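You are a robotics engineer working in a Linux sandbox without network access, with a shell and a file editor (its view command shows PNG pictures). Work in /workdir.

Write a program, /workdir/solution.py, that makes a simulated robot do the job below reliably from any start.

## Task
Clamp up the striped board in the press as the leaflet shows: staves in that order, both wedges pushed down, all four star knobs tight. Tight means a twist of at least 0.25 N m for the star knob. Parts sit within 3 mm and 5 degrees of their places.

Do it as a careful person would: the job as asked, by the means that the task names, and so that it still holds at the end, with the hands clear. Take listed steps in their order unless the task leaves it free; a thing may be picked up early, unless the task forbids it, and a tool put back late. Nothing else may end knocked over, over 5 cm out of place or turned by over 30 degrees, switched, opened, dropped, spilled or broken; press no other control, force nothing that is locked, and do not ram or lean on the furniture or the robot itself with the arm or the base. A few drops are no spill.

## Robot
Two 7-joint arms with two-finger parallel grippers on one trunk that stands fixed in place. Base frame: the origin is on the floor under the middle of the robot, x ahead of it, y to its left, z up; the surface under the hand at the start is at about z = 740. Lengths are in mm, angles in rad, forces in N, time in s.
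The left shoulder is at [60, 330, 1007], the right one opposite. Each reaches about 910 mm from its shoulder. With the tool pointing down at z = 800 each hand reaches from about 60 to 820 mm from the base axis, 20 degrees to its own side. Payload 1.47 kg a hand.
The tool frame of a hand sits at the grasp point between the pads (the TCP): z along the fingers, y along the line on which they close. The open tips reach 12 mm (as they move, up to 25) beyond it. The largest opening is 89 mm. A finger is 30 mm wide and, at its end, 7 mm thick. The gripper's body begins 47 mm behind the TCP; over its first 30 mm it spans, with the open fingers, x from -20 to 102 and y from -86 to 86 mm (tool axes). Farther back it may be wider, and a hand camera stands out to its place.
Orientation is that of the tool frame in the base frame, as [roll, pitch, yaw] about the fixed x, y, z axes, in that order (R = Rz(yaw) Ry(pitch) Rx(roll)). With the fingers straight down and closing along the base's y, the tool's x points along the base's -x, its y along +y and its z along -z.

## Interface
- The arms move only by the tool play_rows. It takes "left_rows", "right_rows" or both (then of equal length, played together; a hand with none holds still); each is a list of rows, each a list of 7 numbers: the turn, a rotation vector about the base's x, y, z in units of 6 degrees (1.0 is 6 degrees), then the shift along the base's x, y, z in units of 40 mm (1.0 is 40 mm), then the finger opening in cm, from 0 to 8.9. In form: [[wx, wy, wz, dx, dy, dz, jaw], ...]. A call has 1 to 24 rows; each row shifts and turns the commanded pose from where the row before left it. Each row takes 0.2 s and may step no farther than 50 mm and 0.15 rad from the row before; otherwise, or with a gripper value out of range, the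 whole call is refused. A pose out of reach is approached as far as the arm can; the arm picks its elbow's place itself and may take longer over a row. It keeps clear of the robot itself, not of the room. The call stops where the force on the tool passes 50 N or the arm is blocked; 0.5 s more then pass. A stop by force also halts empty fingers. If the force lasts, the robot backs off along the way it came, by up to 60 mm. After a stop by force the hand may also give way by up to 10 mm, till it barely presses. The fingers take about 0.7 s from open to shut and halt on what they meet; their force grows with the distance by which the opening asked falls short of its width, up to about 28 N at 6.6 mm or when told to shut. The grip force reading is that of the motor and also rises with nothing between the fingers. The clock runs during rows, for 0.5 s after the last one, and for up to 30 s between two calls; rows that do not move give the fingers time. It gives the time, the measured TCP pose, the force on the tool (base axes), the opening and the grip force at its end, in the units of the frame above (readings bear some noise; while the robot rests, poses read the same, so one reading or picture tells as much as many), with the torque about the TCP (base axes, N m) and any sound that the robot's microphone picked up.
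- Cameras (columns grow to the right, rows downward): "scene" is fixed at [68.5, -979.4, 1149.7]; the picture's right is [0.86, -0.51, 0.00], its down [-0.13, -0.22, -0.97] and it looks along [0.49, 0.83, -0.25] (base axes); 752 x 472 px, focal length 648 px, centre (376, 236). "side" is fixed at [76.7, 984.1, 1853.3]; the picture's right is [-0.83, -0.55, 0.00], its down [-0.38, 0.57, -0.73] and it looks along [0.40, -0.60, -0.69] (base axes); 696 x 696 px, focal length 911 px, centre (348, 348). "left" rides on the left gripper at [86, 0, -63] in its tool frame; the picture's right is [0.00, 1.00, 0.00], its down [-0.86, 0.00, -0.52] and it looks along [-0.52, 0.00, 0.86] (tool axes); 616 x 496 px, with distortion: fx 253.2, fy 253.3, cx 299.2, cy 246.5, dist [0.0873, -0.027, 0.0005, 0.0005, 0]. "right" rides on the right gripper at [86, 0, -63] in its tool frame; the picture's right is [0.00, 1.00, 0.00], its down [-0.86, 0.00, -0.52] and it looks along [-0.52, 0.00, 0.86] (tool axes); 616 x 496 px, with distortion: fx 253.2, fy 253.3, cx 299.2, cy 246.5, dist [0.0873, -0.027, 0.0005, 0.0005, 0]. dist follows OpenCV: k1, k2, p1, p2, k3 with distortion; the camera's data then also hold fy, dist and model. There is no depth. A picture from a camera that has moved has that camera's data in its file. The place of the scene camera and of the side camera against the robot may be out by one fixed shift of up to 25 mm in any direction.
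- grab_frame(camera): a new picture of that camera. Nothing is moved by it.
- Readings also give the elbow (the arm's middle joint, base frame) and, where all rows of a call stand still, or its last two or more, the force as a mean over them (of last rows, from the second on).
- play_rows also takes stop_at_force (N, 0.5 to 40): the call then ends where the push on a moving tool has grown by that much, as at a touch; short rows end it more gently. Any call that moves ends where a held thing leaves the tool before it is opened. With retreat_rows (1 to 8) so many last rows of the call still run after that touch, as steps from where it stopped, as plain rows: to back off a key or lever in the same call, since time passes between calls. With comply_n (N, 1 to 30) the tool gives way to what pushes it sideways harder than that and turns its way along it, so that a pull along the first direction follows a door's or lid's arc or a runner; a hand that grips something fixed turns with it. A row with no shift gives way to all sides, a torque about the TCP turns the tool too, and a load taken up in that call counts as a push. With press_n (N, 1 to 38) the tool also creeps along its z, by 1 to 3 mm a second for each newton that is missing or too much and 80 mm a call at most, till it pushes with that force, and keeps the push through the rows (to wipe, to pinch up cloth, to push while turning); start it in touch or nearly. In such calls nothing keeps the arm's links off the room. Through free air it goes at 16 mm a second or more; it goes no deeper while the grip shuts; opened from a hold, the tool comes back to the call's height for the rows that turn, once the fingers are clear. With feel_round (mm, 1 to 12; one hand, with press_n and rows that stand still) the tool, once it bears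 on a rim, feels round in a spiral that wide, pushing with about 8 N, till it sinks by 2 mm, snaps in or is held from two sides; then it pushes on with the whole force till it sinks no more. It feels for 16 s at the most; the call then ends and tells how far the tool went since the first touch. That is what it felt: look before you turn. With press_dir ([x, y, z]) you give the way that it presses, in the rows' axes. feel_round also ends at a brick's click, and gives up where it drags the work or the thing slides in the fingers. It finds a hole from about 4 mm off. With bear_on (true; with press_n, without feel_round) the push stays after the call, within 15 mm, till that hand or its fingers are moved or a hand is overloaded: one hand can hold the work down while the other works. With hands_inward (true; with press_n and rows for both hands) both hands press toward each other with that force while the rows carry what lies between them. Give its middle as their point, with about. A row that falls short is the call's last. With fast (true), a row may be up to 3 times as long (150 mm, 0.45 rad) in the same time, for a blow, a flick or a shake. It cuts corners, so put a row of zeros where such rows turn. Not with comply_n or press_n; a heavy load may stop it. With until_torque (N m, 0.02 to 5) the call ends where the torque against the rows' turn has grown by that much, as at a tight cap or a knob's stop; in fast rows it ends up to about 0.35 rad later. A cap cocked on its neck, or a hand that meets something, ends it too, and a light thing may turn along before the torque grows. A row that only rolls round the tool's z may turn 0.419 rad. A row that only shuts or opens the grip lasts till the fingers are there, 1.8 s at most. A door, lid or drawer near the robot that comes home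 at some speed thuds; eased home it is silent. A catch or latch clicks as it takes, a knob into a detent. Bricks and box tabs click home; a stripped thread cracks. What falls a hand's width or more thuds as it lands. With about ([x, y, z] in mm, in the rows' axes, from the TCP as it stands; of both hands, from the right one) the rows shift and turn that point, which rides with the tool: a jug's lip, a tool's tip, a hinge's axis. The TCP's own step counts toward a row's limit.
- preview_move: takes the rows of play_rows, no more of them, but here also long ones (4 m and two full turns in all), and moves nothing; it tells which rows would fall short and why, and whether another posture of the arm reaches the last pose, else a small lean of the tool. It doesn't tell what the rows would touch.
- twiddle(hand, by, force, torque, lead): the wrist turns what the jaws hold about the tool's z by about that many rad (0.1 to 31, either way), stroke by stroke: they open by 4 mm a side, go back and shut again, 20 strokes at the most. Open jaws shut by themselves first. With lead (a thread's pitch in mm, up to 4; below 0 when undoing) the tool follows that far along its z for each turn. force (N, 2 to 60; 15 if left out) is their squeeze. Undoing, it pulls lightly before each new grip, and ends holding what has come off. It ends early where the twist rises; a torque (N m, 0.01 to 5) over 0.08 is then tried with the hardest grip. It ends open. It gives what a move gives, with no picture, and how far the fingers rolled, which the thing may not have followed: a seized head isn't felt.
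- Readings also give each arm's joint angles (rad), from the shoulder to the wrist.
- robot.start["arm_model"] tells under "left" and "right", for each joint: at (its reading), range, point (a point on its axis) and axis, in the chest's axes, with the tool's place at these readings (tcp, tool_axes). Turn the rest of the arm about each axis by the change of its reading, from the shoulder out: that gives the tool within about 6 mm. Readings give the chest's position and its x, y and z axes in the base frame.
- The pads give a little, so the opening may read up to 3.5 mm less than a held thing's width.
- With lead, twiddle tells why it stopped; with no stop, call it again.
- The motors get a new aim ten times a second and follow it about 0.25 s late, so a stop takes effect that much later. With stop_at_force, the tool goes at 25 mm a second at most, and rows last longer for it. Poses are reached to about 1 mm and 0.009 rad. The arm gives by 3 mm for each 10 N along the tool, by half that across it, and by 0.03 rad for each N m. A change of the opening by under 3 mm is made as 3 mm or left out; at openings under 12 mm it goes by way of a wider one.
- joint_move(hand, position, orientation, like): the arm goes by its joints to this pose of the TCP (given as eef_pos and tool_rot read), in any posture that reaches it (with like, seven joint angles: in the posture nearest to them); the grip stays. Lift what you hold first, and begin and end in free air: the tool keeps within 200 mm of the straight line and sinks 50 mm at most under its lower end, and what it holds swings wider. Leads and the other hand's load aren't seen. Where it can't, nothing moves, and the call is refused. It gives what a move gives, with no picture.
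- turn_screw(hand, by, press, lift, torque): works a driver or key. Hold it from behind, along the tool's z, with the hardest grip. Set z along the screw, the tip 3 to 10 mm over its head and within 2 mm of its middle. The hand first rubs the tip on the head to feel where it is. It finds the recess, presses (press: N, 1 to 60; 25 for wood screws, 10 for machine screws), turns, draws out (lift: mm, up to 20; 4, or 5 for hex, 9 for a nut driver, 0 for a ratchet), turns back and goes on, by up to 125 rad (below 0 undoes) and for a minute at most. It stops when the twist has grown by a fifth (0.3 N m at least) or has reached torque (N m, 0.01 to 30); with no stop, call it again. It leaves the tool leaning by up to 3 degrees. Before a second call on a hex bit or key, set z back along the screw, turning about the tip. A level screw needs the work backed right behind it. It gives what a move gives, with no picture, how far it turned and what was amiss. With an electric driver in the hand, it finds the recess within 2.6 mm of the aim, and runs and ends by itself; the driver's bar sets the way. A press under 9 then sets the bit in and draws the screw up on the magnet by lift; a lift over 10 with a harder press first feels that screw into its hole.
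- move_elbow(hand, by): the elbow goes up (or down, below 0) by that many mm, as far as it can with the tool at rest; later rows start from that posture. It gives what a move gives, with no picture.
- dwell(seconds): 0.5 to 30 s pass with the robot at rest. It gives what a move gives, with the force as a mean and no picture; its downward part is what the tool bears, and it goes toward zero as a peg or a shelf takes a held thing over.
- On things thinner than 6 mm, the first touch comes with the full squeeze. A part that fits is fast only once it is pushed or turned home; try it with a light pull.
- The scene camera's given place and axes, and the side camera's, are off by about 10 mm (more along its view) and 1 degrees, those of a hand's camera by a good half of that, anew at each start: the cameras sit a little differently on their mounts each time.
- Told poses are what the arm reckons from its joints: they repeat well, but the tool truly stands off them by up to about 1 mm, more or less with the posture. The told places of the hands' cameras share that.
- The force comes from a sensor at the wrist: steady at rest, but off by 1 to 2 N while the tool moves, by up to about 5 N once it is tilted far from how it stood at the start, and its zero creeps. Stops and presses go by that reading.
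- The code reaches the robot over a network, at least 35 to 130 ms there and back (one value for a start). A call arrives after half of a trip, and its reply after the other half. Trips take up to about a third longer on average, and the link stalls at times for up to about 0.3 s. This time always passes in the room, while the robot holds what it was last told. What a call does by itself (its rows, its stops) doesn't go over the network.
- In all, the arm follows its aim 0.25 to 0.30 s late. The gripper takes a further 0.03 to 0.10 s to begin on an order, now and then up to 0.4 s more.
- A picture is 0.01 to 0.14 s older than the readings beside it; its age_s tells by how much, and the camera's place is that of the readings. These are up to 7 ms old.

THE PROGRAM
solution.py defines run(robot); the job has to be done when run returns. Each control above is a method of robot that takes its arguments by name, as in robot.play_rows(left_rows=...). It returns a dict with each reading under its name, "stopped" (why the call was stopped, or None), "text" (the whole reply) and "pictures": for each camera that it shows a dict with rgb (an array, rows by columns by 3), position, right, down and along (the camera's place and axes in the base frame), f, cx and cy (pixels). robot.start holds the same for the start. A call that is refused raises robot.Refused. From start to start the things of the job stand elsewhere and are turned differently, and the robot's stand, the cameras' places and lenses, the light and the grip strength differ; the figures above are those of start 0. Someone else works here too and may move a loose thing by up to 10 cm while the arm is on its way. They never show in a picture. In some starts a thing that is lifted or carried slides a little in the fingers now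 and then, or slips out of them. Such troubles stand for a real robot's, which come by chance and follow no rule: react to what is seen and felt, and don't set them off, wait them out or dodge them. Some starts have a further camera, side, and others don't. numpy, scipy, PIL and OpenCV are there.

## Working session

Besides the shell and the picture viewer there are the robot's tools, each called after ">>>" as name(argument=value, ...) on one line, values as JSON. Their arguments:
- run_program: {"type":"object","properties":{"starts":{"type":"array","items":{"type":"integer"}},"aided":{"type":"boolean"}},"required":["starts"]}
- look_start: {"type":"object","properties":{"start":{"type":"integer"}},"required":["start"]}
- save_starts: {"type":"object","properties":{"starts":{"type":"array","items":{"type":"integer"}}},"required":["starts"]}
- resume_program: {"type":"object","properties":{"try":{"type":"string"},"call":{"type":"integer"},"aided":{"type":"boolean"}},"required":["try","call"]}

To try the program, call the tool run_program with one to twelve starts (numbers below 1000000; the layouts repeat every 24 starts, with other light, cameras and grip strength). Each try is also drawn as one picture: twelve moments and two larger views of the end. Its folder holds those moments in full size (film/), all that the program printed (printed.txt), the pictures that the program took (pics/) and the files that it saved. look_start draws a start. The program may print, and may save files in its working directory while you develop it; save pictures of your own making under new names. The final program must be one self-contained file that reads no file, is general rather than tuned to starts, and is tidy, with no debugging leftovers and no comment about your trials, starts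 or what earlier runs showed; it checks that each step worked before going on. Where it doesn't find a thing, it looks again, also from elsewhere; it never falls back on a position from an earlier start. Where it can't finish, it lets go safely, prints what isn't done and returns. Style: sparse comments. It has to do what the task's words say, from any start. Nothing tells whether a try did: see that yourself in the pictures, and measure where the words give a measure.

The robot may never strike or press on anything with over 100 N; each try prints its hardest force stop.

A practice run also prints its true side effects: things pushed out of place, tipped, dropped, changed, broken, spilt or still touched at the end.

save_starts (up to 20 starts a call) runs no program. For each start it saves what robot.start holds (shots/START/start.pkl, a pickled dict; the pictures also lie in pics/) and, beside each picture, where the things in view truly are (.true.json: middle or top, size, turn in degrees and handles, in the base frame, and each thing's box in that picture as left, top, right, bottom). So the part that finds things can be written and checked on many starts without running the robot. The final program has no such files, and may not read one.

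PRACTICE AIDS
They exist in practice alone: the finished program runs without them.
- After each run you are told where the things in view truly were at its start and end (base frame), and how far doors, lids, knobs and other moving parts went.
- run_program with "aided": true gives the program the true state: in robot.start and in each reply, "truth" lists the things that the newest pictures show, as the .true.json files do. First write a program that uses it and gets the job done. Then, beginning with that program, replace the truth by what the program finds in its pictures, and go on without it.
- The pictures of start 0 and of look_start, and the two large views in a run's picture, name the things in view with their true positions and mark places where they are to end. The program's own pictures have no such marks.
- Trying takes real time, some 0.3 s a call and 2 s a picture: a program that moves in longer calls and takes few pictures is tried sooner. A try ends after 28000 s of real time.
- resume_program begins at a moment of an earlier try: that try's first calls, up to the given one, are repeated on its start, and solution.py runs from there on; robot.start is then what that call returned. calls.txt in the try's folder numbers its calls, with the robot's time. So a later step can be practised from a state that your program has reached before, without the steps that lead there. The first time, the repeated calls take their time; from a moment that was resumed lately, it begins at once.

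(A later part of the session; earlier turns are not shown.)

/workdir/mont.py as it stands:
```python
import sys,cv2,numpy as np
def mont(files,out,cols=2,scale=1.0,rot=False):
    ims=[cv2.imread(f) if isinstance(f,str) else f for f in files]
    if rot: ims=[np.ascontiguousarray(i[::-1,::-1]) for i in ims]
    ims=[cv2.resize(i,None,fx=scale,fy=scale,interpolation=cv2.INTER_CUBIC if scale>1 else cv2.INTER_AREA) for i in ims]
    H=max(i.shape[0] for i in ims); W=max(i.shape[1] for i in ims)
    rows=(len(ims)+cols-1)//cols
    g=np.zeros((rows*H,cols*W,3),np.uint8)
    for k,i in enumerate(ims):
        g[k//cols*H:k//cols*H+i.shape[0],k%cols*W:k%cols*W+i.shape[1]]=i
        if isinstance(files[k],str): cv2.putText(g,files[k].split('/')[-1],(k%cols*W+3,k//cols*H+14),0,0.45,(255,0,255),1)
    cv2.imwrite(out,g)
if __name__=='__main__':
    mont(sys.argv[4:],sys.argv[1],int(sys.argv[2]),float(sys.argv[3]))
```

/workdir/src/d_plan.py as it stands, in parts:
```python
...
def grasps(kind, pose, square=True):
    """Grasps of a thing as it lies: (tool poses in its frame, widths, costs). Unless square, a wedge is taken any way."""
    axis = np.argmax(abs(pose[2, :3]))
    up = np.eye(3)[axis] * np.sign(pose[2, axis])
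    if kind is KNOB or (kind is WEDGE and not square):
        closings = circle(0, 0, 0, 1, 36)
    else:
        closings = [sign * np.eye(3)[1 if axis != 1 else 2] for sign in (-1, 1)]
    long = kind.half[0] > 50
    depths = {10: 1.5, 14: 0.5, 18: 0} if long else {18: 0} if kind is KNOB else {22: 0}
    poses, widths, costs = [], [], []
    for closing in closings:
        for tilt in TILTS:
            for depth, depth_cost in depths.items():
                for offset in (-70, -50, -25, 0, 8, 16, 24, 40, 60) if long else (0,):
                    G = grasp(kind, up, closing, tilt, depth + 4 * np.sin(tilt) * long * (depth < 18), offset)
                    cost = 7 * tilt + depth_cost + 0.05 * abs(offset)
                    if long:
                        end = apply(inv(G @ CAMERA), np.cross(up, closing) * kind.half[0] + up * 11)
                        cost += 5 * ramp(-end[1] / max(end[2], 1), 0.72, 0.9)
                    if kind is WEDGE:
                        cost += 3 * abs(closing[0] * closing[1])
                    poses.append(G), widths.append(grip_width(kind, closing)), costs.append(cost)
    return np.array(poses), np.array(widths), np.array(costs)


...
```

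```bash
cd /workdir; cat solution.py dev/harness.py dev/off.py dev/t_plan.py
```

```text
import sys; sys.path[:0]=['/workdir/src','/workdir/dev']
from harness import *
import e_job as M
RESUME=None; LAST=99
def run(robot):
    job=M.Job(start(robot,M)); k0=restore(job,RESUME) if RESUME else 0
    for k,(name,step) in enumerate(job.steps()):
        if k<k0 or k>LAST: continue
        if k: save(job,k)
        note('STEP',k,name)
        try: step()
        except Exception: note('EXC',traceback.format_exc()); print('failed in',k,name); return
import sys,os,glob,pickle,builtins,time,json,traceback,cv2,numpy as np
from scipy.spatial.transform import Rotation
np.set_printoptions(precision=1,suppress=True,linewidth=220)
class H: f=None; t=0; n=0; truth={}; nview=0; M=None
def fmt(a):
    if isinstance(a,np.ndarray) and a.shape==(4,4):
        if a[2,2]<-0.3 and a[2,3]>700:
            y,s=H.M.yaw_and_swing(a); return '<%.1f %.1f %.1f y%.1f t%.1f>'%(*a[:3,3],np.degrees(y),np.degrees(np.linalg.norm(s)))
        return '<%.1f %.1f %.1f | %.1f %.1f %.1f>'%(*a[:3,3],*Rotation.from_matrix(a[:3,:3]).as_euler('xyz',degrees=True))
    if isinstance(a,(float,np.floating)): return '%.2f'%a
    return str(a)
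def note(tag,*a):
    if H.f is None: return
    if tag=='view':
        v,job=a; im=cv2.resize(v.image.clip(0,255).astype(np.uint8)[...,::-1],None,fx=1.5,fy=1.5,interpolation=cv2.INTER_CUBIC)
        for t in job.things:
            X,uv,_,_=H.M.edge_points(t.kind.shape,v,np.linalg.inv(v.pose)@t.pose,[o for o in job.things if o is not t])
            for p in uv: cv2.circle(im,(int(((p[0]+.5)*1.5-.5)*16),int(((p[1]+.5)*1.5-.5)*16)),12,(255,0,255),-1,cv2.LINE_AA,4)
        cv2.imwrite('v%04d.jpg'%H.n,im); a=('v%04d.jpg'%H.n,)
    print('%4d %6.1f'%(H.n,H.t),tag,*map(fmt,a),file=H.f,flush=True)
builtins.note=note
class Proxy:
    def __init__(s,r): s.r=r; s.start=r.start; s.Refused=r.Refused
    def __getattr__(s,name):
        def call(**kw):
            r=getattr(s.r,name)(**kw); H.n+=1; H.t=r.get('time_s',H.t)
            for t in r.get('truth') or []: pass
            if name=='grab_frame':
                H.truth=r.get('truth') or []; print('%4d %6.1f   . grab'%(H.n,H.t),kw['camera'],file=H.f,flush=True)
                p=r['pictures'][kw['camera']]; pickle.dump(({k:v for k,v in p.items() if k!='rgb'},H.last,H.truth),open('g%04d.pkl'%H.n,'wb')); cv2.imwrite('g%04d.png'%H.n,p['rgb'][...,::-1])
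            else:
                H.last={k:v for k,v in r.items() if k not in('pictures','text','truth')}
                h='left' if 'left_rows' in kw or kw.get('hand')=='left' else 'right'; T=np.eye(4); T[:3,:3]=Rotation.from_euler('xyz',r[h+'_tool_rot']).as_matrix(); T[:3,3]=r[h+'_eef_pos']
                extra=[l for l in r['text'].split('\n') if any(w in l for w in('sound','heard','short','microphone'))]
                print('%4d %6.1f   .'%(H.n,H.t),h[0],len(kw.get(h+'_rows',[])),fmt(T),'F',np.array(r[h+'_contact_force']),'T %.2f %.2f %.2f'%tuple(r[h+'_wrist_torque']),'g',r[h+'_finger_gap'],{k:v for k,v in kw.items() if 'rows' not in k} or '',r['stopped'] or '',*extra,file=H.f,flush=True)
            return r
        return call
def save(job,k):
    names={t.kind:t.kind.name for t in job.things}
    pickle.dump(dict(things=[(t.kind.name,t.pose,t.loose) for t in job.things],table=job.table,packed=job.packed,eyes=[vars(a.eye) for a in job.arms],aims=[(a.aim,a.opening) for a in job.arms],active=job.active and job.active.side,n=H.n,k=k),open('state%02d.pkl'%k,'wb'))
def restore(job,path):
    M=H.M; s=pickle.load(open(path,'rb')); K={k.name:k for k in [*M.STOCK,M.HOLDER,M.PRESS,M.LEAFLET]}
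    for n,p,l in s['things']: job.things.append(M.Thing(K[n],p)); job.things[-1].loose=l
    job.press=job.things[0]; job.table=s['table']; job.packed=s['packed']; H.n=s['n']
    for a,e,(aim,o) in zip(job.arms,s['eyes'],s['aims']): vars(a.eye).update(e); a.aim=aim; a.opening=o
    job.active={'left':job.left,'right':job.right}.get(s['active']); return s['k']
def start(robot,M):
    H.M=M; H.f=open('log.txt','w'); return Proxy(robot)
import sys,glob,pickle,re,time,json; sys.path[:0]=['/workdir/src','/workdir']
from b_vis import *
import b_vis
from mont import mont
np.set_printoptions(precision=2,suppress=True,linewidth=200)
def survey(run):
    m=pickle.load(open(f'/workdir/runs/{run}/meta.pkl','rb')); f=sorted(p for p in glob.glob(f'/workdir/runs/{run}/pics/*.png') if '/000_' not in p)
    eyes={'left':Eye(),'right':Eye()}; V=[]; th={}
    for e,p in zip(m,f):
        e['pic']['rgb']=cv2.imread(p)[...,::-1].copy(); h=e['hand']; v=View(e['pic'],eyes[h],frame(Rotation.from_euler('xyz',e['r'][h+'_tool_rot']).as_matrix(),e['r'][h+'_eef_pos']),e['r'][h+'_finger_gap']); v.hand=h; v.rgb=e['pic']['rgb']
        v.rep=frame(Rotation.from_euler('xyz',e['r'][h+'_tool_rot']).as_matrix(),e['r'][h+'_eef_pos']); V.append(v)
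        for t in e['truth'] or []: th[(t['name'],tuple(t['centre']))]=t
    return V,list(th.values())
def draw(view,things,scale=2,others=()):
    rgb=getattr(view,'rgb',None); rgb=view.image.astype(np.uint8) if rgb is None else rgb
    im=rgb[...,::-1].copy(); im[view.free==0]=im[view.free==0]*0.6+np.array([0,60,0])
    im=cv2.resize(im,None,fx=scale,fy=scale,interpolation=cv2.INTER_CUBIC)
    for t in things:
        X,uv,tan,w=edge_points(t.kind.shape,view,inv(view.pose)@t.pose,[o for o in things if o is not t])
        for p in uv: cv2.circle(im,(int(round(((p[0]+.5)*scale-.5)*16)),int(round(((p[1]+.5)*scale-.5)*16))),12,(255,0,255),-1,cv2.LINE_AA,4)
    return im
def xyz(T): return np.r_[T[:3,3],np.degrees(logv(T[:3,:3]))]
from off import *
from harness import *
import e_job as M
class Fake:
    start=pickle.load(open('/workdir/shots/0/start.pkl','rb'))
H.M=M; H.f=sys.stdout
for run in sorted(glob.glob('/workdir/runs/008_*')):
    job=M.Job(Fake); K={k.name:k for k in [*M.STOCK,M.HOLDER,M.PRESS,M.LEAFLET]}
    job.things=[M.Thing(K[n],p) for n,p in pickle.load(open(run+'/world.pkl','rb'))]; job.press=job.things[0]; job.table=(GRID_X>220)&(abs(GRID_Y-job.press.at[1])<620); print(run)
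    def do(kind,goals,place):
        t0=time.time(); p=job.choose(job.spare(kind),goals) if job.spare(kind) else None
        if p: job.active=p.arm; t=p.thing; print('  ',kind.name,p.arm.side,p.final,'%.1f'%p.cost,fmt(p.tool),p.opening,'' if p.final else fmt(p.goals[0][0]),'%.1fs'%(time.time()-t0))
        else:
            print('  ',kind.name,'NONE',[t.at for t in job.spare(kind)])
            if not job.spare(kind): return
            t=job.spare(kind)[0]
        t.pose=place; t.loose=False; return t
    for n in M.ORDER:
        kind=M.STAVES[n]; w=2*kind.half[1]
        goals=[(job.in_press(-job.packed-g-w/2,0,29,pi/2),g/40) for g in (11,13,18,28,40,55,70,85) if job.packed+g+w<159.5]
        do(kind,goals,job.in_press(-job.packed-w/2,0,29,pi/2)); job.packed+=w
    for s in M.SLOTS: P=job.in_press(-162,s,43); do(M.WEDGE,[(P,0)],P)
    for s in M.BAR_Y: P=job.in_press(-83,s,51); do(M.BAR,[(P,0)],P)
    for x,y in ((-181,-95),(15,-95),(-181,95),(15,95)):
        P=job.in_press(x,y,88); t=do(M.KNOB,[(P,0)],job.in_press(x,y,74))
        if t: a,T=job.arc(t); print('      arc',a.side,len(T)*5,fmt(T[0]))
```

View /workdir/start0/pics/000_side.png

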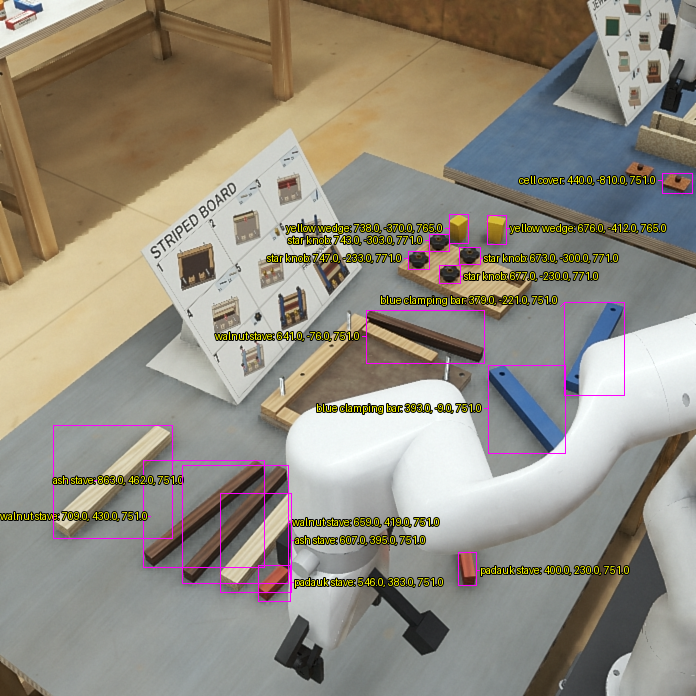

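View /workdir/tmp/plans0.png

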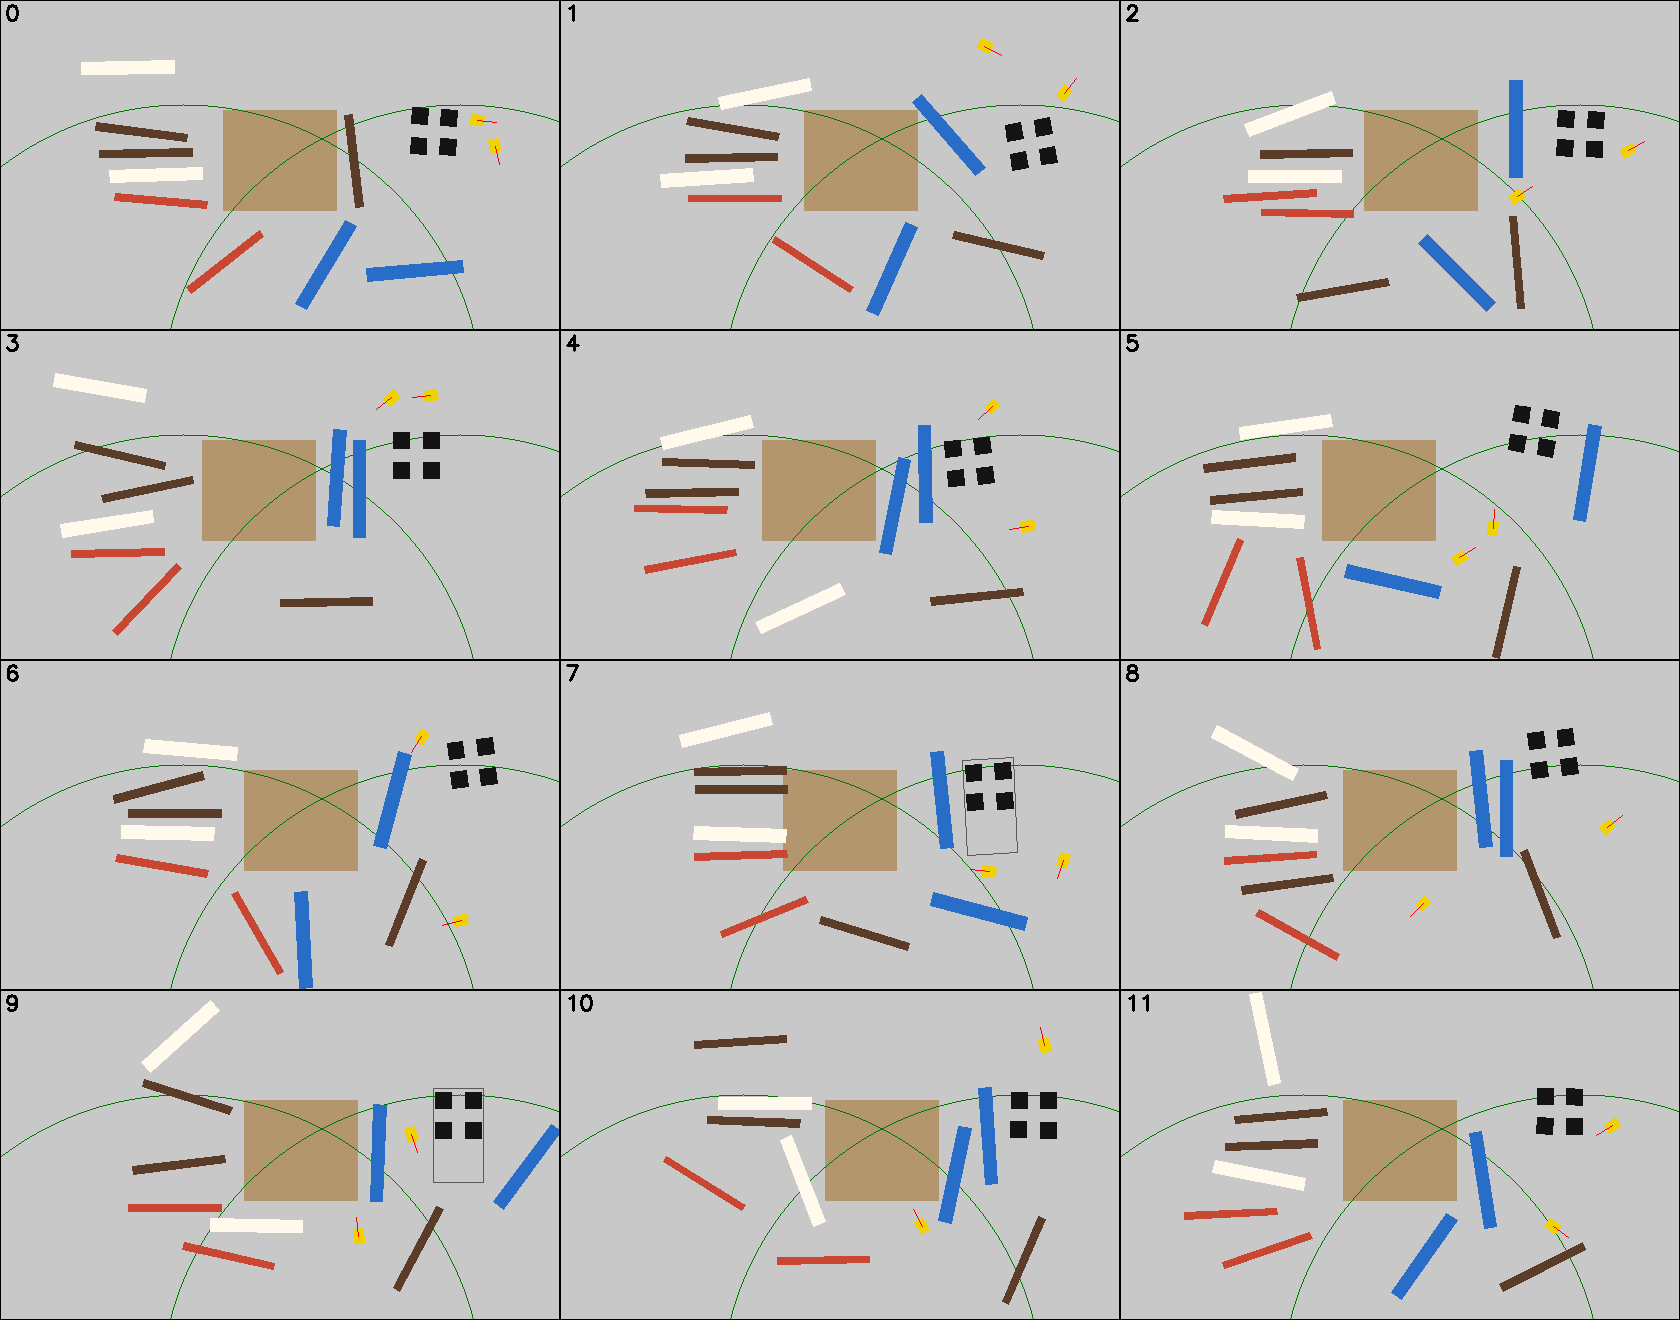

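View /workdir/tmp/plans1.png

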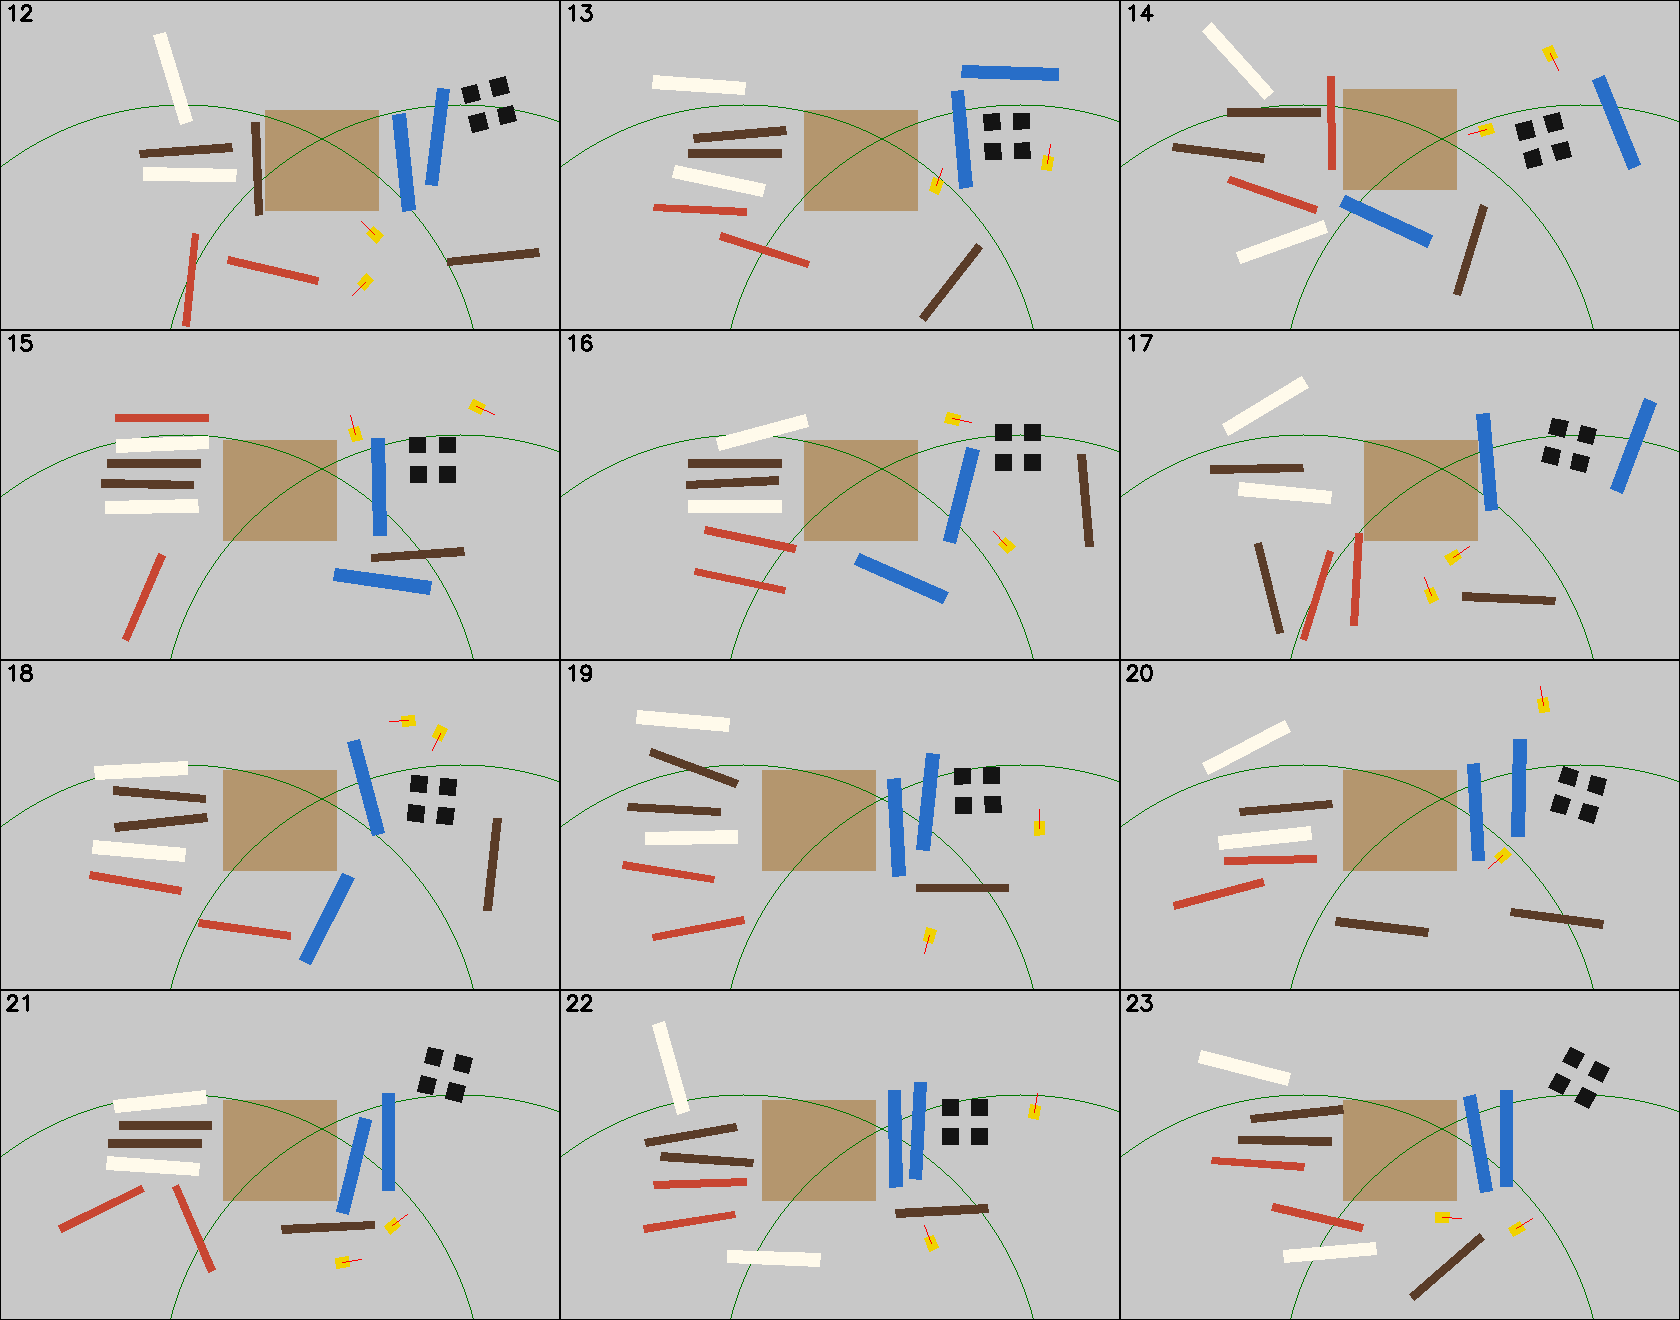

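```bash
cd /workdir; sed -i 's/depths = {10: 1.5, 14: 0.5, 18: 0}/depths = {8: 2, 13: 0.6, 18: 0}/' src/d_plan.py; cd dev; timeout 550 python t_plan.py 2>&1 | head -70
```

```text
/workdir/runs/008_start30
   walnut left True 2.7 <726.4 366.3 769.0 y-74.5 t0.0> 38.0  0.7s
   ash left True 2.6 <611.4 343.3 768.9 y-91.3 t0.0> 42.0  0.4s
   padauk left True 1.9 <529.2 357.1 768.9 y-100.5 t0.0> 36.0  0.5s
   walnut left True 1.9 <658.6 374.2 769.0 y90.1 t0.0> 38.0  0.4s
   padauk left True 1.9 <394.4 165.7 768.9 y30.5 t0.0> 36.0  0.3s
   ash NONE [array([809.6, 313.1, 751. ])]
   walnut left True 8.2 <443.7 -199.9 781.2 y-22.2 t20.0> 38.0  0.3s
   wedge right True 0.8 <404.2 -331.0 793.0 y106.8 t0.0> 44.0  0.0s
   wedge right False 11.7 <835.2 -234.5 797.0 y-34.3 t35.0> 44.0 <430.0 -60.0 765.0 | 0.0 0.0 -30.0> 0.1s
   bar right True 1.2 <713.5 -175.4 768.9 y-15.2 t0.0> 50.0  0.4s
   bar left True 2.0 <379.7 45.3 768.9 y3.4 t0.0> 50.0  0.2s
   knob right True 0.3 <747.4 -398.1 788.2 y-3.0 t0.0> 58.0  0.3s
      arc right 275 <549.2 -45.3 835.2 y165.2 t0.0>
   knob right True 1.8 <812.9 -389.6 791.4 y-1.0 t16.0> 58.0  0.2s
      arc right 115 <744.5 -48.6 836.5 y77.6 t12.0>
   knob right True -0.6 <739.2 -328.4 788.2 y27.0 t0.0> 58.0  0.2s
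      arc right 275 <549.2 144.7 835.2 y179.1 t0.0>
   knob right True 4.9 <803.3 -323.8 792.2 y35.4 t40.0> 58.0  0.1s
      arc left 275 <745.2 144.7 835.2 y119.9 t0.0>
/workdir/runs/008_start31
   walnut left True 3.4 <717.0 357.8 769.0 y89.6 t0.0> 30.0  0.6s
   ash left True 1.9 <608.6 362.2 768.9 y87.4 t0.0> 50.0  0.4s
   padauk left True 1.9 <557.4 361.0 768.9 y91.5 t0.0> 36.0  0.5s
   walnut left True 3.1 <760.3 312.9 769.0 y-89.8 t0.0> 38.0  0.4s
   padauk left True 1.9 <420.7 258.4 768.9 y-67.5 t0.0> 36.0  0.2s
   ash NONE [array([856.2, 370.7, 751. ])]
   walnut left True 8.2 <371.8 45.9 781.2 y-106.9 t20.0> 38.0  0.4s
   wedge right True 0.8 <519.3 -254.6 793.0 y88.4 t0.0> 44.0  0.0s
   wedge right False 7.3 <545.7 -432.0 793.0 y-18.1 t0.0> 44.0 <430.0 30.0 765.0 | 0.0 0.0 0.0> 0.1s
   bar right True 1.2 <713.4 -141.6 768.9 y5.8 t0.0> 50.0  0.5s
   bar left True 2.0 <417.6 -254.3 768.9 y-105.5 t0.0> 50.0  0.3s
   knob right True 0.7 <757.6 -287.0 789.2 y-26.3 t4.0> 58.0  0.4s
      arc right 275 <548.2 -45.0 835.2 y165.3 t0.0>
   knob right True 1.5 <752.3 -219.5 790.8 y43.7 t12.0> 58.0  0.3s
      arc right 115 <743.4 -49.5 836.5 y77.5 t12.0>
   knob right True -0.6 <688.1 -291.5 788.2 y-46.3 t0.0> 58.0  0.2s
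      arc right 275 <549.2 145.0 835.2 y179.1 t0.0>
   knob right True 4.8 <684.9 -227.6 792.2 y94.6 t40.0> 58.0  0.1s
      arc left 275 <745.2 143.9 835.2 y119.8 t0.0>
/workdir/runs/008_start33
   walnut left True 2.7 <606.3 364.6 769.0 y96.9 t0.0> 38.0  0.6s
   ash left True 1.9 <462.6 132.6 768.9 y-91.6 t0.0> 50.0  0.4s
   padauk left True 1.9 <505.8 326.8 768.9 y-90.2 t0.0> 36.0  0.5s
   walnut left True 3.5 <763.1 296.9 769.0 y-107.2 t0.0> 38.0  0.4s
   padauk left True 1.9 <396.5 246.4 768.9 y76.2 t0.0> 36.0  0.2s
   ash left True 16.2 <860.6 394.8 777.3 y-48.1 t55.0> 50.0  1.4s
   walnut left True 8.2 <435.6 -242.7 781.2 y-28.9 t20.0> 38.0  0.4s
   wedge left True 0.0 <437.8 -87.6 793.0 y6.7 t0.0> 44.0  0.0s
   wedge right False 7.3 <678.1 -213.1 793.0 y18.1 t0.0> 44.0 <430.0 30.0 765.0 | 0.0 0.0 0.0> 0.2s
   bar right True 1.2 <658.1 -135.5 768.9 y-2.8 t0.0> 50.0  0.4s
   bar right True 3.9 <610.8 -497.1 772.9 y-36.9 t25.0> 50.0  0.2s
   knob right True -0.1 <759.3 -291.4 789.2 y48.5 t4.0> 58.0  0.3s
      arc right 275 <548.6 -45.2 835.2 y165.2 t0.0>
   knob right True 1.6 <756.7 -362.3 790.8 y30.7 t12.0> 58.0  0.2s
      arc right 115 <743.9 -49.8 836.5 y77.5 t12.0>
   knob right True -0.6 <689.6 -290.2 788.2 y-88.7 t0.0> 58.0  0.1s
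      arc right 275 <549.9 144.8 835.2 y179.1 t0.0>
   knob NONE []
/workdir/runs/008_start34
   walnut right True 3.3 <401.4 -348.8 769.0 y-22.9 t0.0> 38.0  0.6s
   ash left True 2.8 <589.9 197.9 768.9 y21.1 t0.0> 50.0  0.5s
   padauk left True 1.9 <575.2 443.2 768.9 y57.8 t0.0> 36.0  0.4s
   walnut left True 5.5 <710.4 329.2 779.0 y88.2 t0.0> 30.0  0.4s
   padauk left True 1.9 <378.6 114.0 768.9 y-88.6 t0.0> 36.0  0.2s
   ash left True 3.7 <752.4 302.6 768.9 y90.3 t0.0> 50.0  0.2s
   walnut NONE [array([899.5, 337.1, 751. ])]
   wedge left True 0.0 <461.4 -97.2 793.0 y28.4 t0.0> 44.0  0.0s
   wedge right True 6.3 <885.2 -389.9 796.3 y14.9 t45.0> 44.0  0.0s
   bar right True 1.9 <699.7 -251.4 768.9 y4.3 t0.0> 42.0  0.5s
```

>>> run_program(starts=[5,16], aided=true)

```text
start 5: the program ran to its end; ended at 125 s after 75 calls; force stops 0; side effects: none; picture: runs/010_start5/film.png
truly, at the start (base frame, mm): walnut stave middle [707.0, 458.0, 751.0], turned -83.0 degrees; ash stave middle [793.0, 372.0, 751.0], turned 98.0 degrees; padauk stave middle [373.0, 317.0, 751.0], turned 11.0 degrees; walnut stave middle [628.0, 442.0, 751.0], turned -85.0 degrees; padauk stave middle [423.0, 523.0, 751.0], turned 157.0 degrees; ash stave middle [573.0, 438.0, 751.0], turned -93.0 degrees; walnut stave middle [352.0, -154.0, 751.0], turned 167.0 degrees; yellow wedge middle [552.0, -122.0, 765.0], turned -93.0 degrees; blue clamping bar middle [424.0, 117.0, 751.0], turned -13.0 degrees; yellow wedge middle [481.0, -42.0, 765.0], turned -148.0 degrees; blue clamping bar middle [684.0, -346.0, 751.0], turned -99.0 degrees; star knob middle [754.0, -179.0, 771.0], turned -99.0 degrees; star knob middle [743.0, -248.0, 771.0], turned -99.0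 degrees; star knob middle [823.0, -190.0, 771.0], turned -99.0 degrees; star knob middle [812.0, -259.0, 771.0], turned -99.0 degrees; cell cover middle [440.0, -760.0, 751.0], turned -90.0 degrees
truly, at the end (base frame, mm): walnut stave middle [721.0, 150.0, 769.0], turned -90.0 degrees; ash stave middle [793.0, 372.0, 751.0], turned 98.0 degrees; padauk stave middle [373.0, 317.0, 751.0], turned 11.0 degrees; walnut stave middle [628.0, 442.0, 751.0], turned -85.0 degrees; padauk stave middle [423.0, 523.0, 751.0], turned 157.0 degrees; ash stave middle [575.0, 428.0, 751.0], turned -89.0 degrees; walnut stave middle [352.0, -154.0, 751.0], turned 167.0 degrees; yellow wedge middle [552.0, -122.0, 765.0], turned -93.0 degrees; blue clamping bar middle [424.0, 117.0, 751.0], turned -13.0 degrees; yellow wedge middle [481.0, -42.0, 765.0], turned -148.0 degrees; blue clamping bar middle [684.0, -346.0, 751.0], turned -99.0 degrees; star knob middle [754.0, -179.0, 771.0], turned -99.0 degrees; star knob middle [743.0, -248.0, 771.0], turned -99.0 degrees; star knob middle [823.0, -190.0, 771.0], turned -99.0 degrees; star knob middle [812.0, -259.0, 771.0], turned -99.0 degrees; cell cover middle [440.0, -760.0, 751.0], turned -90.0 degrees
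failed in 2 lay stave 2 (ash)

start 16: the program ran to its end; ended at 166 s after 102 calls; force stops 0; side effects: none; picture: runs/010_start16/film.png
truly, at the start (base frame, mm): walnut stave middle [706.0, 350.0, 751.0], turned -90.0 degrees; ash stave middle [780.0, 284.0, 751.0], turned 105.0 degrees; padauk stave middle [525.0, 314.0, 751.0], turned -102.0 degrees; walnut stave middle [660.0, 356.0, 751.0], turned 93.0 degrees; padauk stave middle [426.0, 338.0, 751.0], turned -102.0 degrees; ash stave middle [604.0, 350.0, 751.0], turned -90.0 degrees; walnut stave middle [618.0, -485.0, 751.0], turned 5.0 degrees; yellow wedge middle [812.0, -168.0, 765.0], turned 168.0 degrees; blue clamping bar middle [432.0, -46.0, 751.0], turned 156.0 degrees; yellow wedge middle [511.0, -297.0, 765.0], turned -46.0 degrees; blue clamping bar middle [630.0, -189.0, 751.0], turned -104.0 degrees; star knob middle [709.0, -289.0, 771.0], turned -90.0 degrees; star knob middle [709.0, -359.0, 771.0], turned -90.0 degrees; star knob middle [779.0, -289.0, 771.0], turned -90.0 degrees; star knob middle [779.0, -359.0, 771.0], turned -90.0 degrees; cell cover middle [440.0, -860.0, 751.0], turned -90.0 degrees
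truly, at the end (base frame, mm): walnut stave middle [706.0, 350.0, 751.0], turned -90.0 degrees; ash stave middle [780.0, 284.0, 751.0], turned 105.0 degrees; padauk stave middle [605.0, 371.0, 751.0], turned -103.0 degrees; walnut stave middle [721.0, 51.0, 769.0], turned 90.0 degrees; padauk stave middle [426.0, 338.0, 751.0], turned -102.0 degrees; ash stave middle [697.0, 51.0, 769.0], turned -90.0 degrees; walnut stave middle [618.0, -485.0, 751.0], turned 5.0 degrees; yellow wedge middle [812.0, -168.0, 765.0], turned 168.0 degrees; blue clamping bar middle [432.0, -46.0, 751.0], turned 156.0 degrees; yellow wedge middle [511.0, -297.0, 765.0], turned -46.0 degrees; blue clamping bar middle [630.0, -189.0, 751.0], turned -104.0 degrees; star knob middle [709.0, -289.0, 771.0], turned -90.0 degrees; star knob middle [709.0, -359.0, 771.0], turned -90.0 degrees; star knob middle [779.0, -289.0, 771.0], turned -90.0 degrees; star knob middle [779.0, -359.0, 771.0], turned -90.0 degrees; cell cover middle [440.0, -860.0, 751.0], turned -90.0 degrees
failed in 3 lay stave 3 (padauk)
```

```bash
cd /workdir; cut -c1-210 runs/010_start5/log.txt | sed -n '28,200p'
```

```text
  20   38.4   . r 1 <399.4 -350.2 990.0 y-0.0 t15.1> F [ 0.  -0.3  0.1] T 0.04 0.02 0.04 g 88.8  
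  21   38.4   . grab right
  21   38.4 travel right 990.00 0 <720.0 -330.0 990.0 y0.0 t30.0>
  22   41.3   . r 11 <720.7 -330.0 989.5 y-0.2 t30.1> F [0.1 0.6 0.1] T -0.10 0.05 -0.03 g 88.8  
  23   42.1   . r 1 <720.4 -330.2 989.8 y-0.2 t30.2> F [0.4 0.4 0.3] T -0.07 0.10 -0.01 g 88.8  
  24   42.1   . grab right
  24   42.1 travel right 990.00 0 <450.0 0.0 990.0 y0.0 t20.0>
  25   45.4   . r 13 <449.8 0.4 990.5 y-0.0 t20.1> F [0.1 0.2 0. ] T -0.04 0.03 0.00 g 88.8  
  26   46.2   . r 1 <450.0 -0.1 990.4 y-0.1 t20.0> F [-0.1 -0.1 -0.1] T 0.01 0.00 0.02 g 88.8  
  27   46.2   . grab right
  27   46.2 travel right 990.00 0 <580.4 86.9 900.0 y-80.0 t15.0>
  28   50.8   . r 16 <581.7 86.6 899.2 y-80.0 t15.2> F [-0.1  0.1  0.1] T 0.01 -0.03 0.01 g 88.8  
  29   51.6   . r 1 <581.4 86.8 900.0 y-80.0 t15.1> F [-0.4  0.4  0.3] T -0.03 -0.06 0.02 g 88.8  
  30   51.6   . grab right
  30   51.6 travel right 900.00 0 <617.1 116.3 900.0 y80.0 t15.0>
  31   57.1   . r 24 <619.0 115.8 899.8 y80.2 t14.8> F [ 0.2 -0.3 -0.3] T 0.04 0.04 0.03 g 88.8  
  32   57.9   . r 1 <619.1 115.7 900.0 y80.1 t14.8> F [ 0.1 -0.7 -0.4] T 0.10 0.02 0.03 g 88.8  
  33   57.9   . grab right
  33   57.9 press <729.9 150.4 740.0 | 0.0 0.0 0.0> 0.90 <-0.1 -0.2 -6.3 | 0.2 -0.5 0.5> <-2.3 7.4 -0.5 | -0.0 -0.6 0.2>
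  33   57.9 found holder 0.69 <736.9 -211.1 750.0 | 0.0 0.0 170.8>
  33   57.9 found walnut 0.95 <352.9 -154.1 751.0 | 0.0 0.0 167.4>
  33   57.9 found walnut 0.93 <627.1 442.3 751.0 | 0.0 0.0 94.8>
  33   57.9 found walnut 0.90 <706.6 458.8 751.0 | 0.0 0.0 96.6>
  33   57.9 found ash 0.90 <792.9 372.0 751.0 | 0.0 0.0 97.7>
  33   57.9 found ash 0.85 <572.6 437.8 751.0 | 0.0 0.0 87.0>
  33   57.9 found padauk 0.94 <422.6 523.2 751.0 | 0.0 0.0 157.2>
  33   57.9 found padauk 0.87 <372.7 317.6 751.0 | 0.0 0.0 11.1>
  33   57.9 found bar 0.98 <684.4 -345.0 751.0 | 0.0 0.0 170.4>
  33   57.9 found bar 0.91 <423.6 117.1 751.0 | 0.0 0.0 77.5>
  33   57.9 found wedge 0.92 <481.0 -41.8 765.0 | 0.0 0.0 -58.7>
  33   57.9 found wedge 0.90 <551.6 -121.8 765.0 | 0.0 0.0 -3.2>
  33   57.9 found knob 0.71 <824.1 -189.4 771.0 | 0.0 0.0 20.8>
  33   57.9 found knob 0.68 <754.7 -178.3 771.0 | 0.0 0.0 22.8>
  33   57.9 STEP 1 lay stave 1 (walnut)
  33   57.9 plan left walnut True 2.70 <706.6 458.8 751.0 | 0.0 0.0 96.6> <709.4 435.0 769.0 y-83.4 t0.0> 38.00 <709.9 150.3 769.0 | 0.0 0.0 90.0>
  33   57.9 travel right 980.00 0 <340.0 -560.1 980.0 y0.0 t0.0>
  34   69.7   . r 22 <340.8 -561.2 980.1 y0.0 t0.2> F [-0.2 -0.1  0.3] T 0.03 -0.02 0.01 g 88.8  
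  34   69.7 travel left 980.00 0 <709.4 435.0 866.0 y-83.4 t0.0>
  35   73.5   . l 16 <711.4 435.6 866.7 y-83.4 t0.3> F [-0.3  0.  -0.1] T -0.01 -0.03 0.00 g 88.8  
  36   74.3   . l 1 <711.2 436.0 866.1 y-83.4 t0.2> F [-0.2  0.1 -0.2] T -0.02 -0.01 0.00 g 88.8  
  37   74.3   . grab left
  37   74.3 update walnut 0.94 <626.9 441.3 751.0 | 0.0 0.0 94.7> [-0.2 -1.   0. ]
  37   74.3 update walnut 0.95 <707.1 458.9 751.0 | 0.0 0.0 96.4> [0.5 0.1 0. ]
  37   74.3 update ash 0.81 <793.6 372.9 751.0 | 0.0 0.0 97.7> [0.7 0.9 0. ]
  37   74.3 update ash 0.79 <570.8 437.6 751.0 | 0.0 0.0 86.8> [-1.7 -0.2  0. ]
  37   74.3 view v0037.jpg
  38   75.5   . l 2 <711.5 436.4 819.2 y-83.3 t0.4> F [-0.3 -0.2  0.3] T 0.01 -0.05 0.00 g 38.4  
  39   76.5   . l 2 <711.0 435.8 802.7 y-83.4 t0.3> F [-0.2  0.2  0. ] T -0.03 -0.01 0.00 g 38.4  
  40   77.4   . l 1 <710.0 435.7 804.1 y-83.9 t0.4> F [-0.1  0.   0. ] T 0.00 0.00 0.01 g 38.4  
  41   78.2   . l 1 <709.9 435.0 802.3 y-83.4 t0.4> F [-0.2  0.1 -0.5] T -0.02 -0.02 0.00 g 38.4  
  41   78.2 settle [-0.1  0.   0.7 -0.1 -0.7 -0.3] [-1.1 -1.  -0.5 -0.1  0.3  0.1]
  42   80.2   . l 7 <710.4 434.9 768.5 y-83.4 t0.4> F [-0.2  0.  -0.2] T 0.00 -0.01 0.01 g 38.4 {'stop_at_force': 7} 
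  43   81.4   . l 1 <710.3 434.9 768.4 y-83.4 t0.4> F [ 0.  -0.2 -0.2] T 0.04 0.01 0.00 g 17.9  
  43   81.4 gap 17.90 18.00
  44   82.6   . l 3 <710.2 434.8 798.2 y-83.4 t0.4> F [-0.4  0.  -0.7] T -0.03 -0.04 0.01 g 17.9  
  44   82.6 travel left 822.40 0 <692.9 126.2 822.4 y-90.0 t0.2>
  45   83.5   . l 1 <709.7 435.2 821.7 y-83.4 t0.4> F [-0.3 -0.3 -0.9] T 0.02 -0.03 0.00 g 17.9  
  46   86.0   . l 9 <693.9 127.1 822.5 y-89.8 t0.3> F [-0.3 -0.1 -0.4] T 0.00 -0.02 0.00 g 17.9  
  47   86.8   . l 1 <693.7 127.1 822.2 y-89.9 t0.3> F [-0.1 -0.3 -0.7] T 0.02 0.00 0.00 g 17.9  
  48   86.8   . grab left
  48   86.8 hold 0.80 <-0.1 0.1 -1.0 | 0.0 -0.2 0.0> [-0.2  0.1 -1.1]
  48   86.8 local press 0.63 391.00 <0.6 -0.3 0.0 | 0.0 0.0 -0.1>
  48   86.8 view v0048.jpg
  49   88.7   . l 1 <695.7 127.3 810.4 y-89.8 t0.3> F [-0.3 -0.1 -0.7] T -0.01 -0.03 -0.01 g 17.9  
  50   89.5   . l 1 <693.6 125.9 811.3 y-89.9 t0.2> F [-0.3 -0.2 -0.6] T 0.01 -0.03 0.00 g 17.9  
  50   89.5 settle [ 0.  -0.1  0.1  0.3  0.2 -0.2] [-1.7 -1.2  0.8 -0.4  0.1 -0.3]
  51   92.7   . l 13 <694.0 125.4 786.3 y-89.8 t0.2> F [-0.2  0.1  1.2] T 0.19 -0.01 0.00 g 17.9 {'stop_at_force': 3} 
  51   92.7 lower [ 0.4 -0.4  0.9]
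  52   94.5   . l 1 <692.9 125.1 786.2 y-89.9 t0.3> F [ 0.   0.  -0.2] T -0.01 0.01 0.01 g 21.2  
  53   95.5   . l 2 <693.1 125.5 821.0 y-89.9 t0.4> F [-0.4  0.  -0.5] T -0.02 -0.04 0.00 g 21.2  
  53   95.5 travel left 821.13 0 <664.5 150.3 816.6 y0.0 t0.0>
  54   99.6   . l 15 <666.0 151.8 816.7 y0.3 t0.1> F [ 0.  -0.3 -0.1] T 0.04 0.00 0.00 g 60.0  
  55  100.4   . l 1 <666.0 151.7 812.9 y0.2 t0.1> F [-0.2 -0.2 -0.2] T 0.02 -0.02 0.00 g 60.0  
  56  101.2   . l 1 <665.0 150.4 812.0 y0.2 t0.1> F [-0.1 -0.1 -0.1] T 0.00 -0.01 0.01 g 60.0  
  56  101.2 settle [-0.5 -0.1  0.6  0.2  0.  -0.4] [-1.2 -1.1 -0.2  0.1  0.  -0.3]
  57  103.0   . l 6 <665.5 150.1 782.6 y0.2 t0.1> F [-0.4 -0.1 -0.1] T 0.01 -0.05 0.01 g 60.0 {'stop_at_force': 5} 
  58  104.8   . l 6 <693.0 150.5 782.2 y0.2 t0.1> F [-0.2 -0.1 -0.1] T -0.01 -0.01 0.00 g 60.0 {'stop_at_force': 8} 
  59  107.2   . l 10 <697.1 150.3 782.4 y-0.1 t0.2> F [-0.7  0.   0. ] T 0.00 -0.01 0.00 g 60.0 {'stop_at_force': 7} stopped in row 9 (left hand): the force on the tool changed by as much as was asked; the comm
  59  107.2 pushed -0.18 [-0.7  0.   0. ]
  60  108.0   . l 1 <693.7 150.9 782.4 y0.0 t0.2> F [-0.3 -0.1 -0.2] T 0.00 -0.05 0.01 g 60.0  
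  61  109.4   . l 4 <693.7 150.5 842.6 y0.0 t0.2> F [ 0.   0.1 -0.4] T -0.01 0.00 0.01 g 60.0  
  62  110.2   . l 1 <693.8 150.3 842.5 y0.0 t0.2> F [-0.2  0.1 -0.2] T -0.02 -0.02 0.01 g 60.0  
  63  110.2   . grab left
  63  110.2 laid 0.77 <-0.5 -0.7 1.6 | -1.7 -0.1 0.0>
  63  110.2 view v0063.jpg
  63  110.2 STEP 2 lay stave 2 (ash)
  63  110.2 plan left ash True 1.90 <570.8 437.6 751.0 | 0.0 0.0 86.8> <569.5 413.6 768.9 y-93.2 t0.0> 50.00 <685.9 150.3 769.0 | 0.0 0.0 90.0>
  63  110.2 travel left 865.90 0 <569.5 413.6 865.9 y-93.2 t0.0>
  64  111.6   . l 1 <693.0 150.9 865.2 y0.0 t0.3> F [-0.4  0.   0.1] T 0.01 -0.04 0.00 g 60.0  
  65  115.0   . l 14 <569.9 414.6 865.8 y-93.3 t0.3> F [-0.1 -0.2  0. ] T 0.02 0.00 0.00 g 88.8  
  66  115.8   . l 1 <570.1 414.7 865.9 y-93.2 t0.2> F [-0.1  0.   0.1] T 0.00 -0.01 0.00 g 88.8  
  67  115.8   . grab left
  67  115.8 update walnut 0.96 <628.1 441.8 751.0 | 0.0 0.0 95.0> [1.1 0.5 0. ]
  67  115.8 update ash 0.96 <572.2 437.9 751.0 | 0.0 0.0 87.1> [1.4 0.3 0. ]
  67  115.8 update padauk 0.95 <421.5 524.1 751.0 | 0.0 0.0 157.3> [-1.1  0.9  0. ]
  67  115.8 view v0067.jpg
  68  117.0   . l 2 <570.4 414.1 818.8 y-92.8 t0.1> F [ 0.  -0.4 -0.1] T 0.04 0.01 0.01 g 49.9  
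  69  118.1   . l 2 <571.1 414.5 802.7 y-92.8 t0.1> F [ 0.1  0.  -0.2] T -0.01 0.02 0.01 g 49.9  
  70  118.9   . l 1 <571.0 414.4 802.9 y-92.8 t0.1> F [ 0.   0.1 -0.2] T -0.01 0.01 0.00 g 49.9  
  70  118.9 settle [-0.  -0.5  0.   0.   0.2 -0.1] [-0.1 -0.4  0.2  0.   0.1 -0.1]
  71  120.9   . l 7 <571.1 414.4 769.2 y-92.8 t0.1> F [-0.1  0.1  0. ] T -0.01 0.00 0.00 g 49.9 {'stop_at_force': 7} 
  72  122.1   . l 1 <571.1 414.4 769.2 y-92.8 t0.1> F [-0.1  0.1  0.3] T -0.05 -0.01 0.01 g 29.9  
  72  122.1 gap 29.90 30.00
  73  123.3   . l 3 <570.4 414.0 798.8 y-92.7 t0.1> F [-0.1  0.  -1.2] T -0.04 0.00 0.01 g 29.9  
  73  123.3 travel left 823.20 0 <668.9 126.8 823.2 y-90.0 t0.0>
  74  124.2   . l 1 <571.4 414.6 823.5 y-92.7 t0.2> F [-0.1  0.1  0.2] T -0.02 -0.01 -0.01 g 28.3  
  75  124.9   . l 9 <574.5 405.7 822.9 y-92.7 t0.1> F [-0.1  0.  -0.1] T -0.01 -0.01 0.01 g 0.0  stopped in row 1 (left hand): the held thing left the tool; the commanded pose is now the measured one
  75  124.9 EXC Traceback (most recent call last):
  File "solution.py", line 11, in run
    try: step()
         ~~~~^^
  File "/workdir/src/e_job.py", line 487, in <lambda>
    yield f"lay stave {n + 1} ({name})", lambda name=name: self.lay_stave(STAVES[name])
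                                                           ~~~~~~~~~~~~~~^^^^^^^^^^^^^^
  File "/workdir/src/e_job.py", line 334, in lay_stave
    pose = self.line_up(arm, goals, 36)
  File "/workdir/src/e_job.py", line 284, in line_up
    self.travel(arm, hover)
    ~~~~~~~~~~~^^^^^^^^^^^^
  File "/workdir/src/e_job.py", line 58, in travel
    self.move(arm, *via, goal, opening=opening)
    ~~~~~~~~~^^^^^^^^^^^^^^^^^^^^^^^^^^^^^^^^^^
  File "/workdir/src/e_job.py", line 64, in move
    self.check_hold(arm)
    ~~~~~~~~~~~~~~~^^^^^
  File "/workdir/src/e_job.py", line 74, in check_hold
    raise Trouble(f"the {name} slipped out")
c_arm.Trouble: the ash slipped out
```

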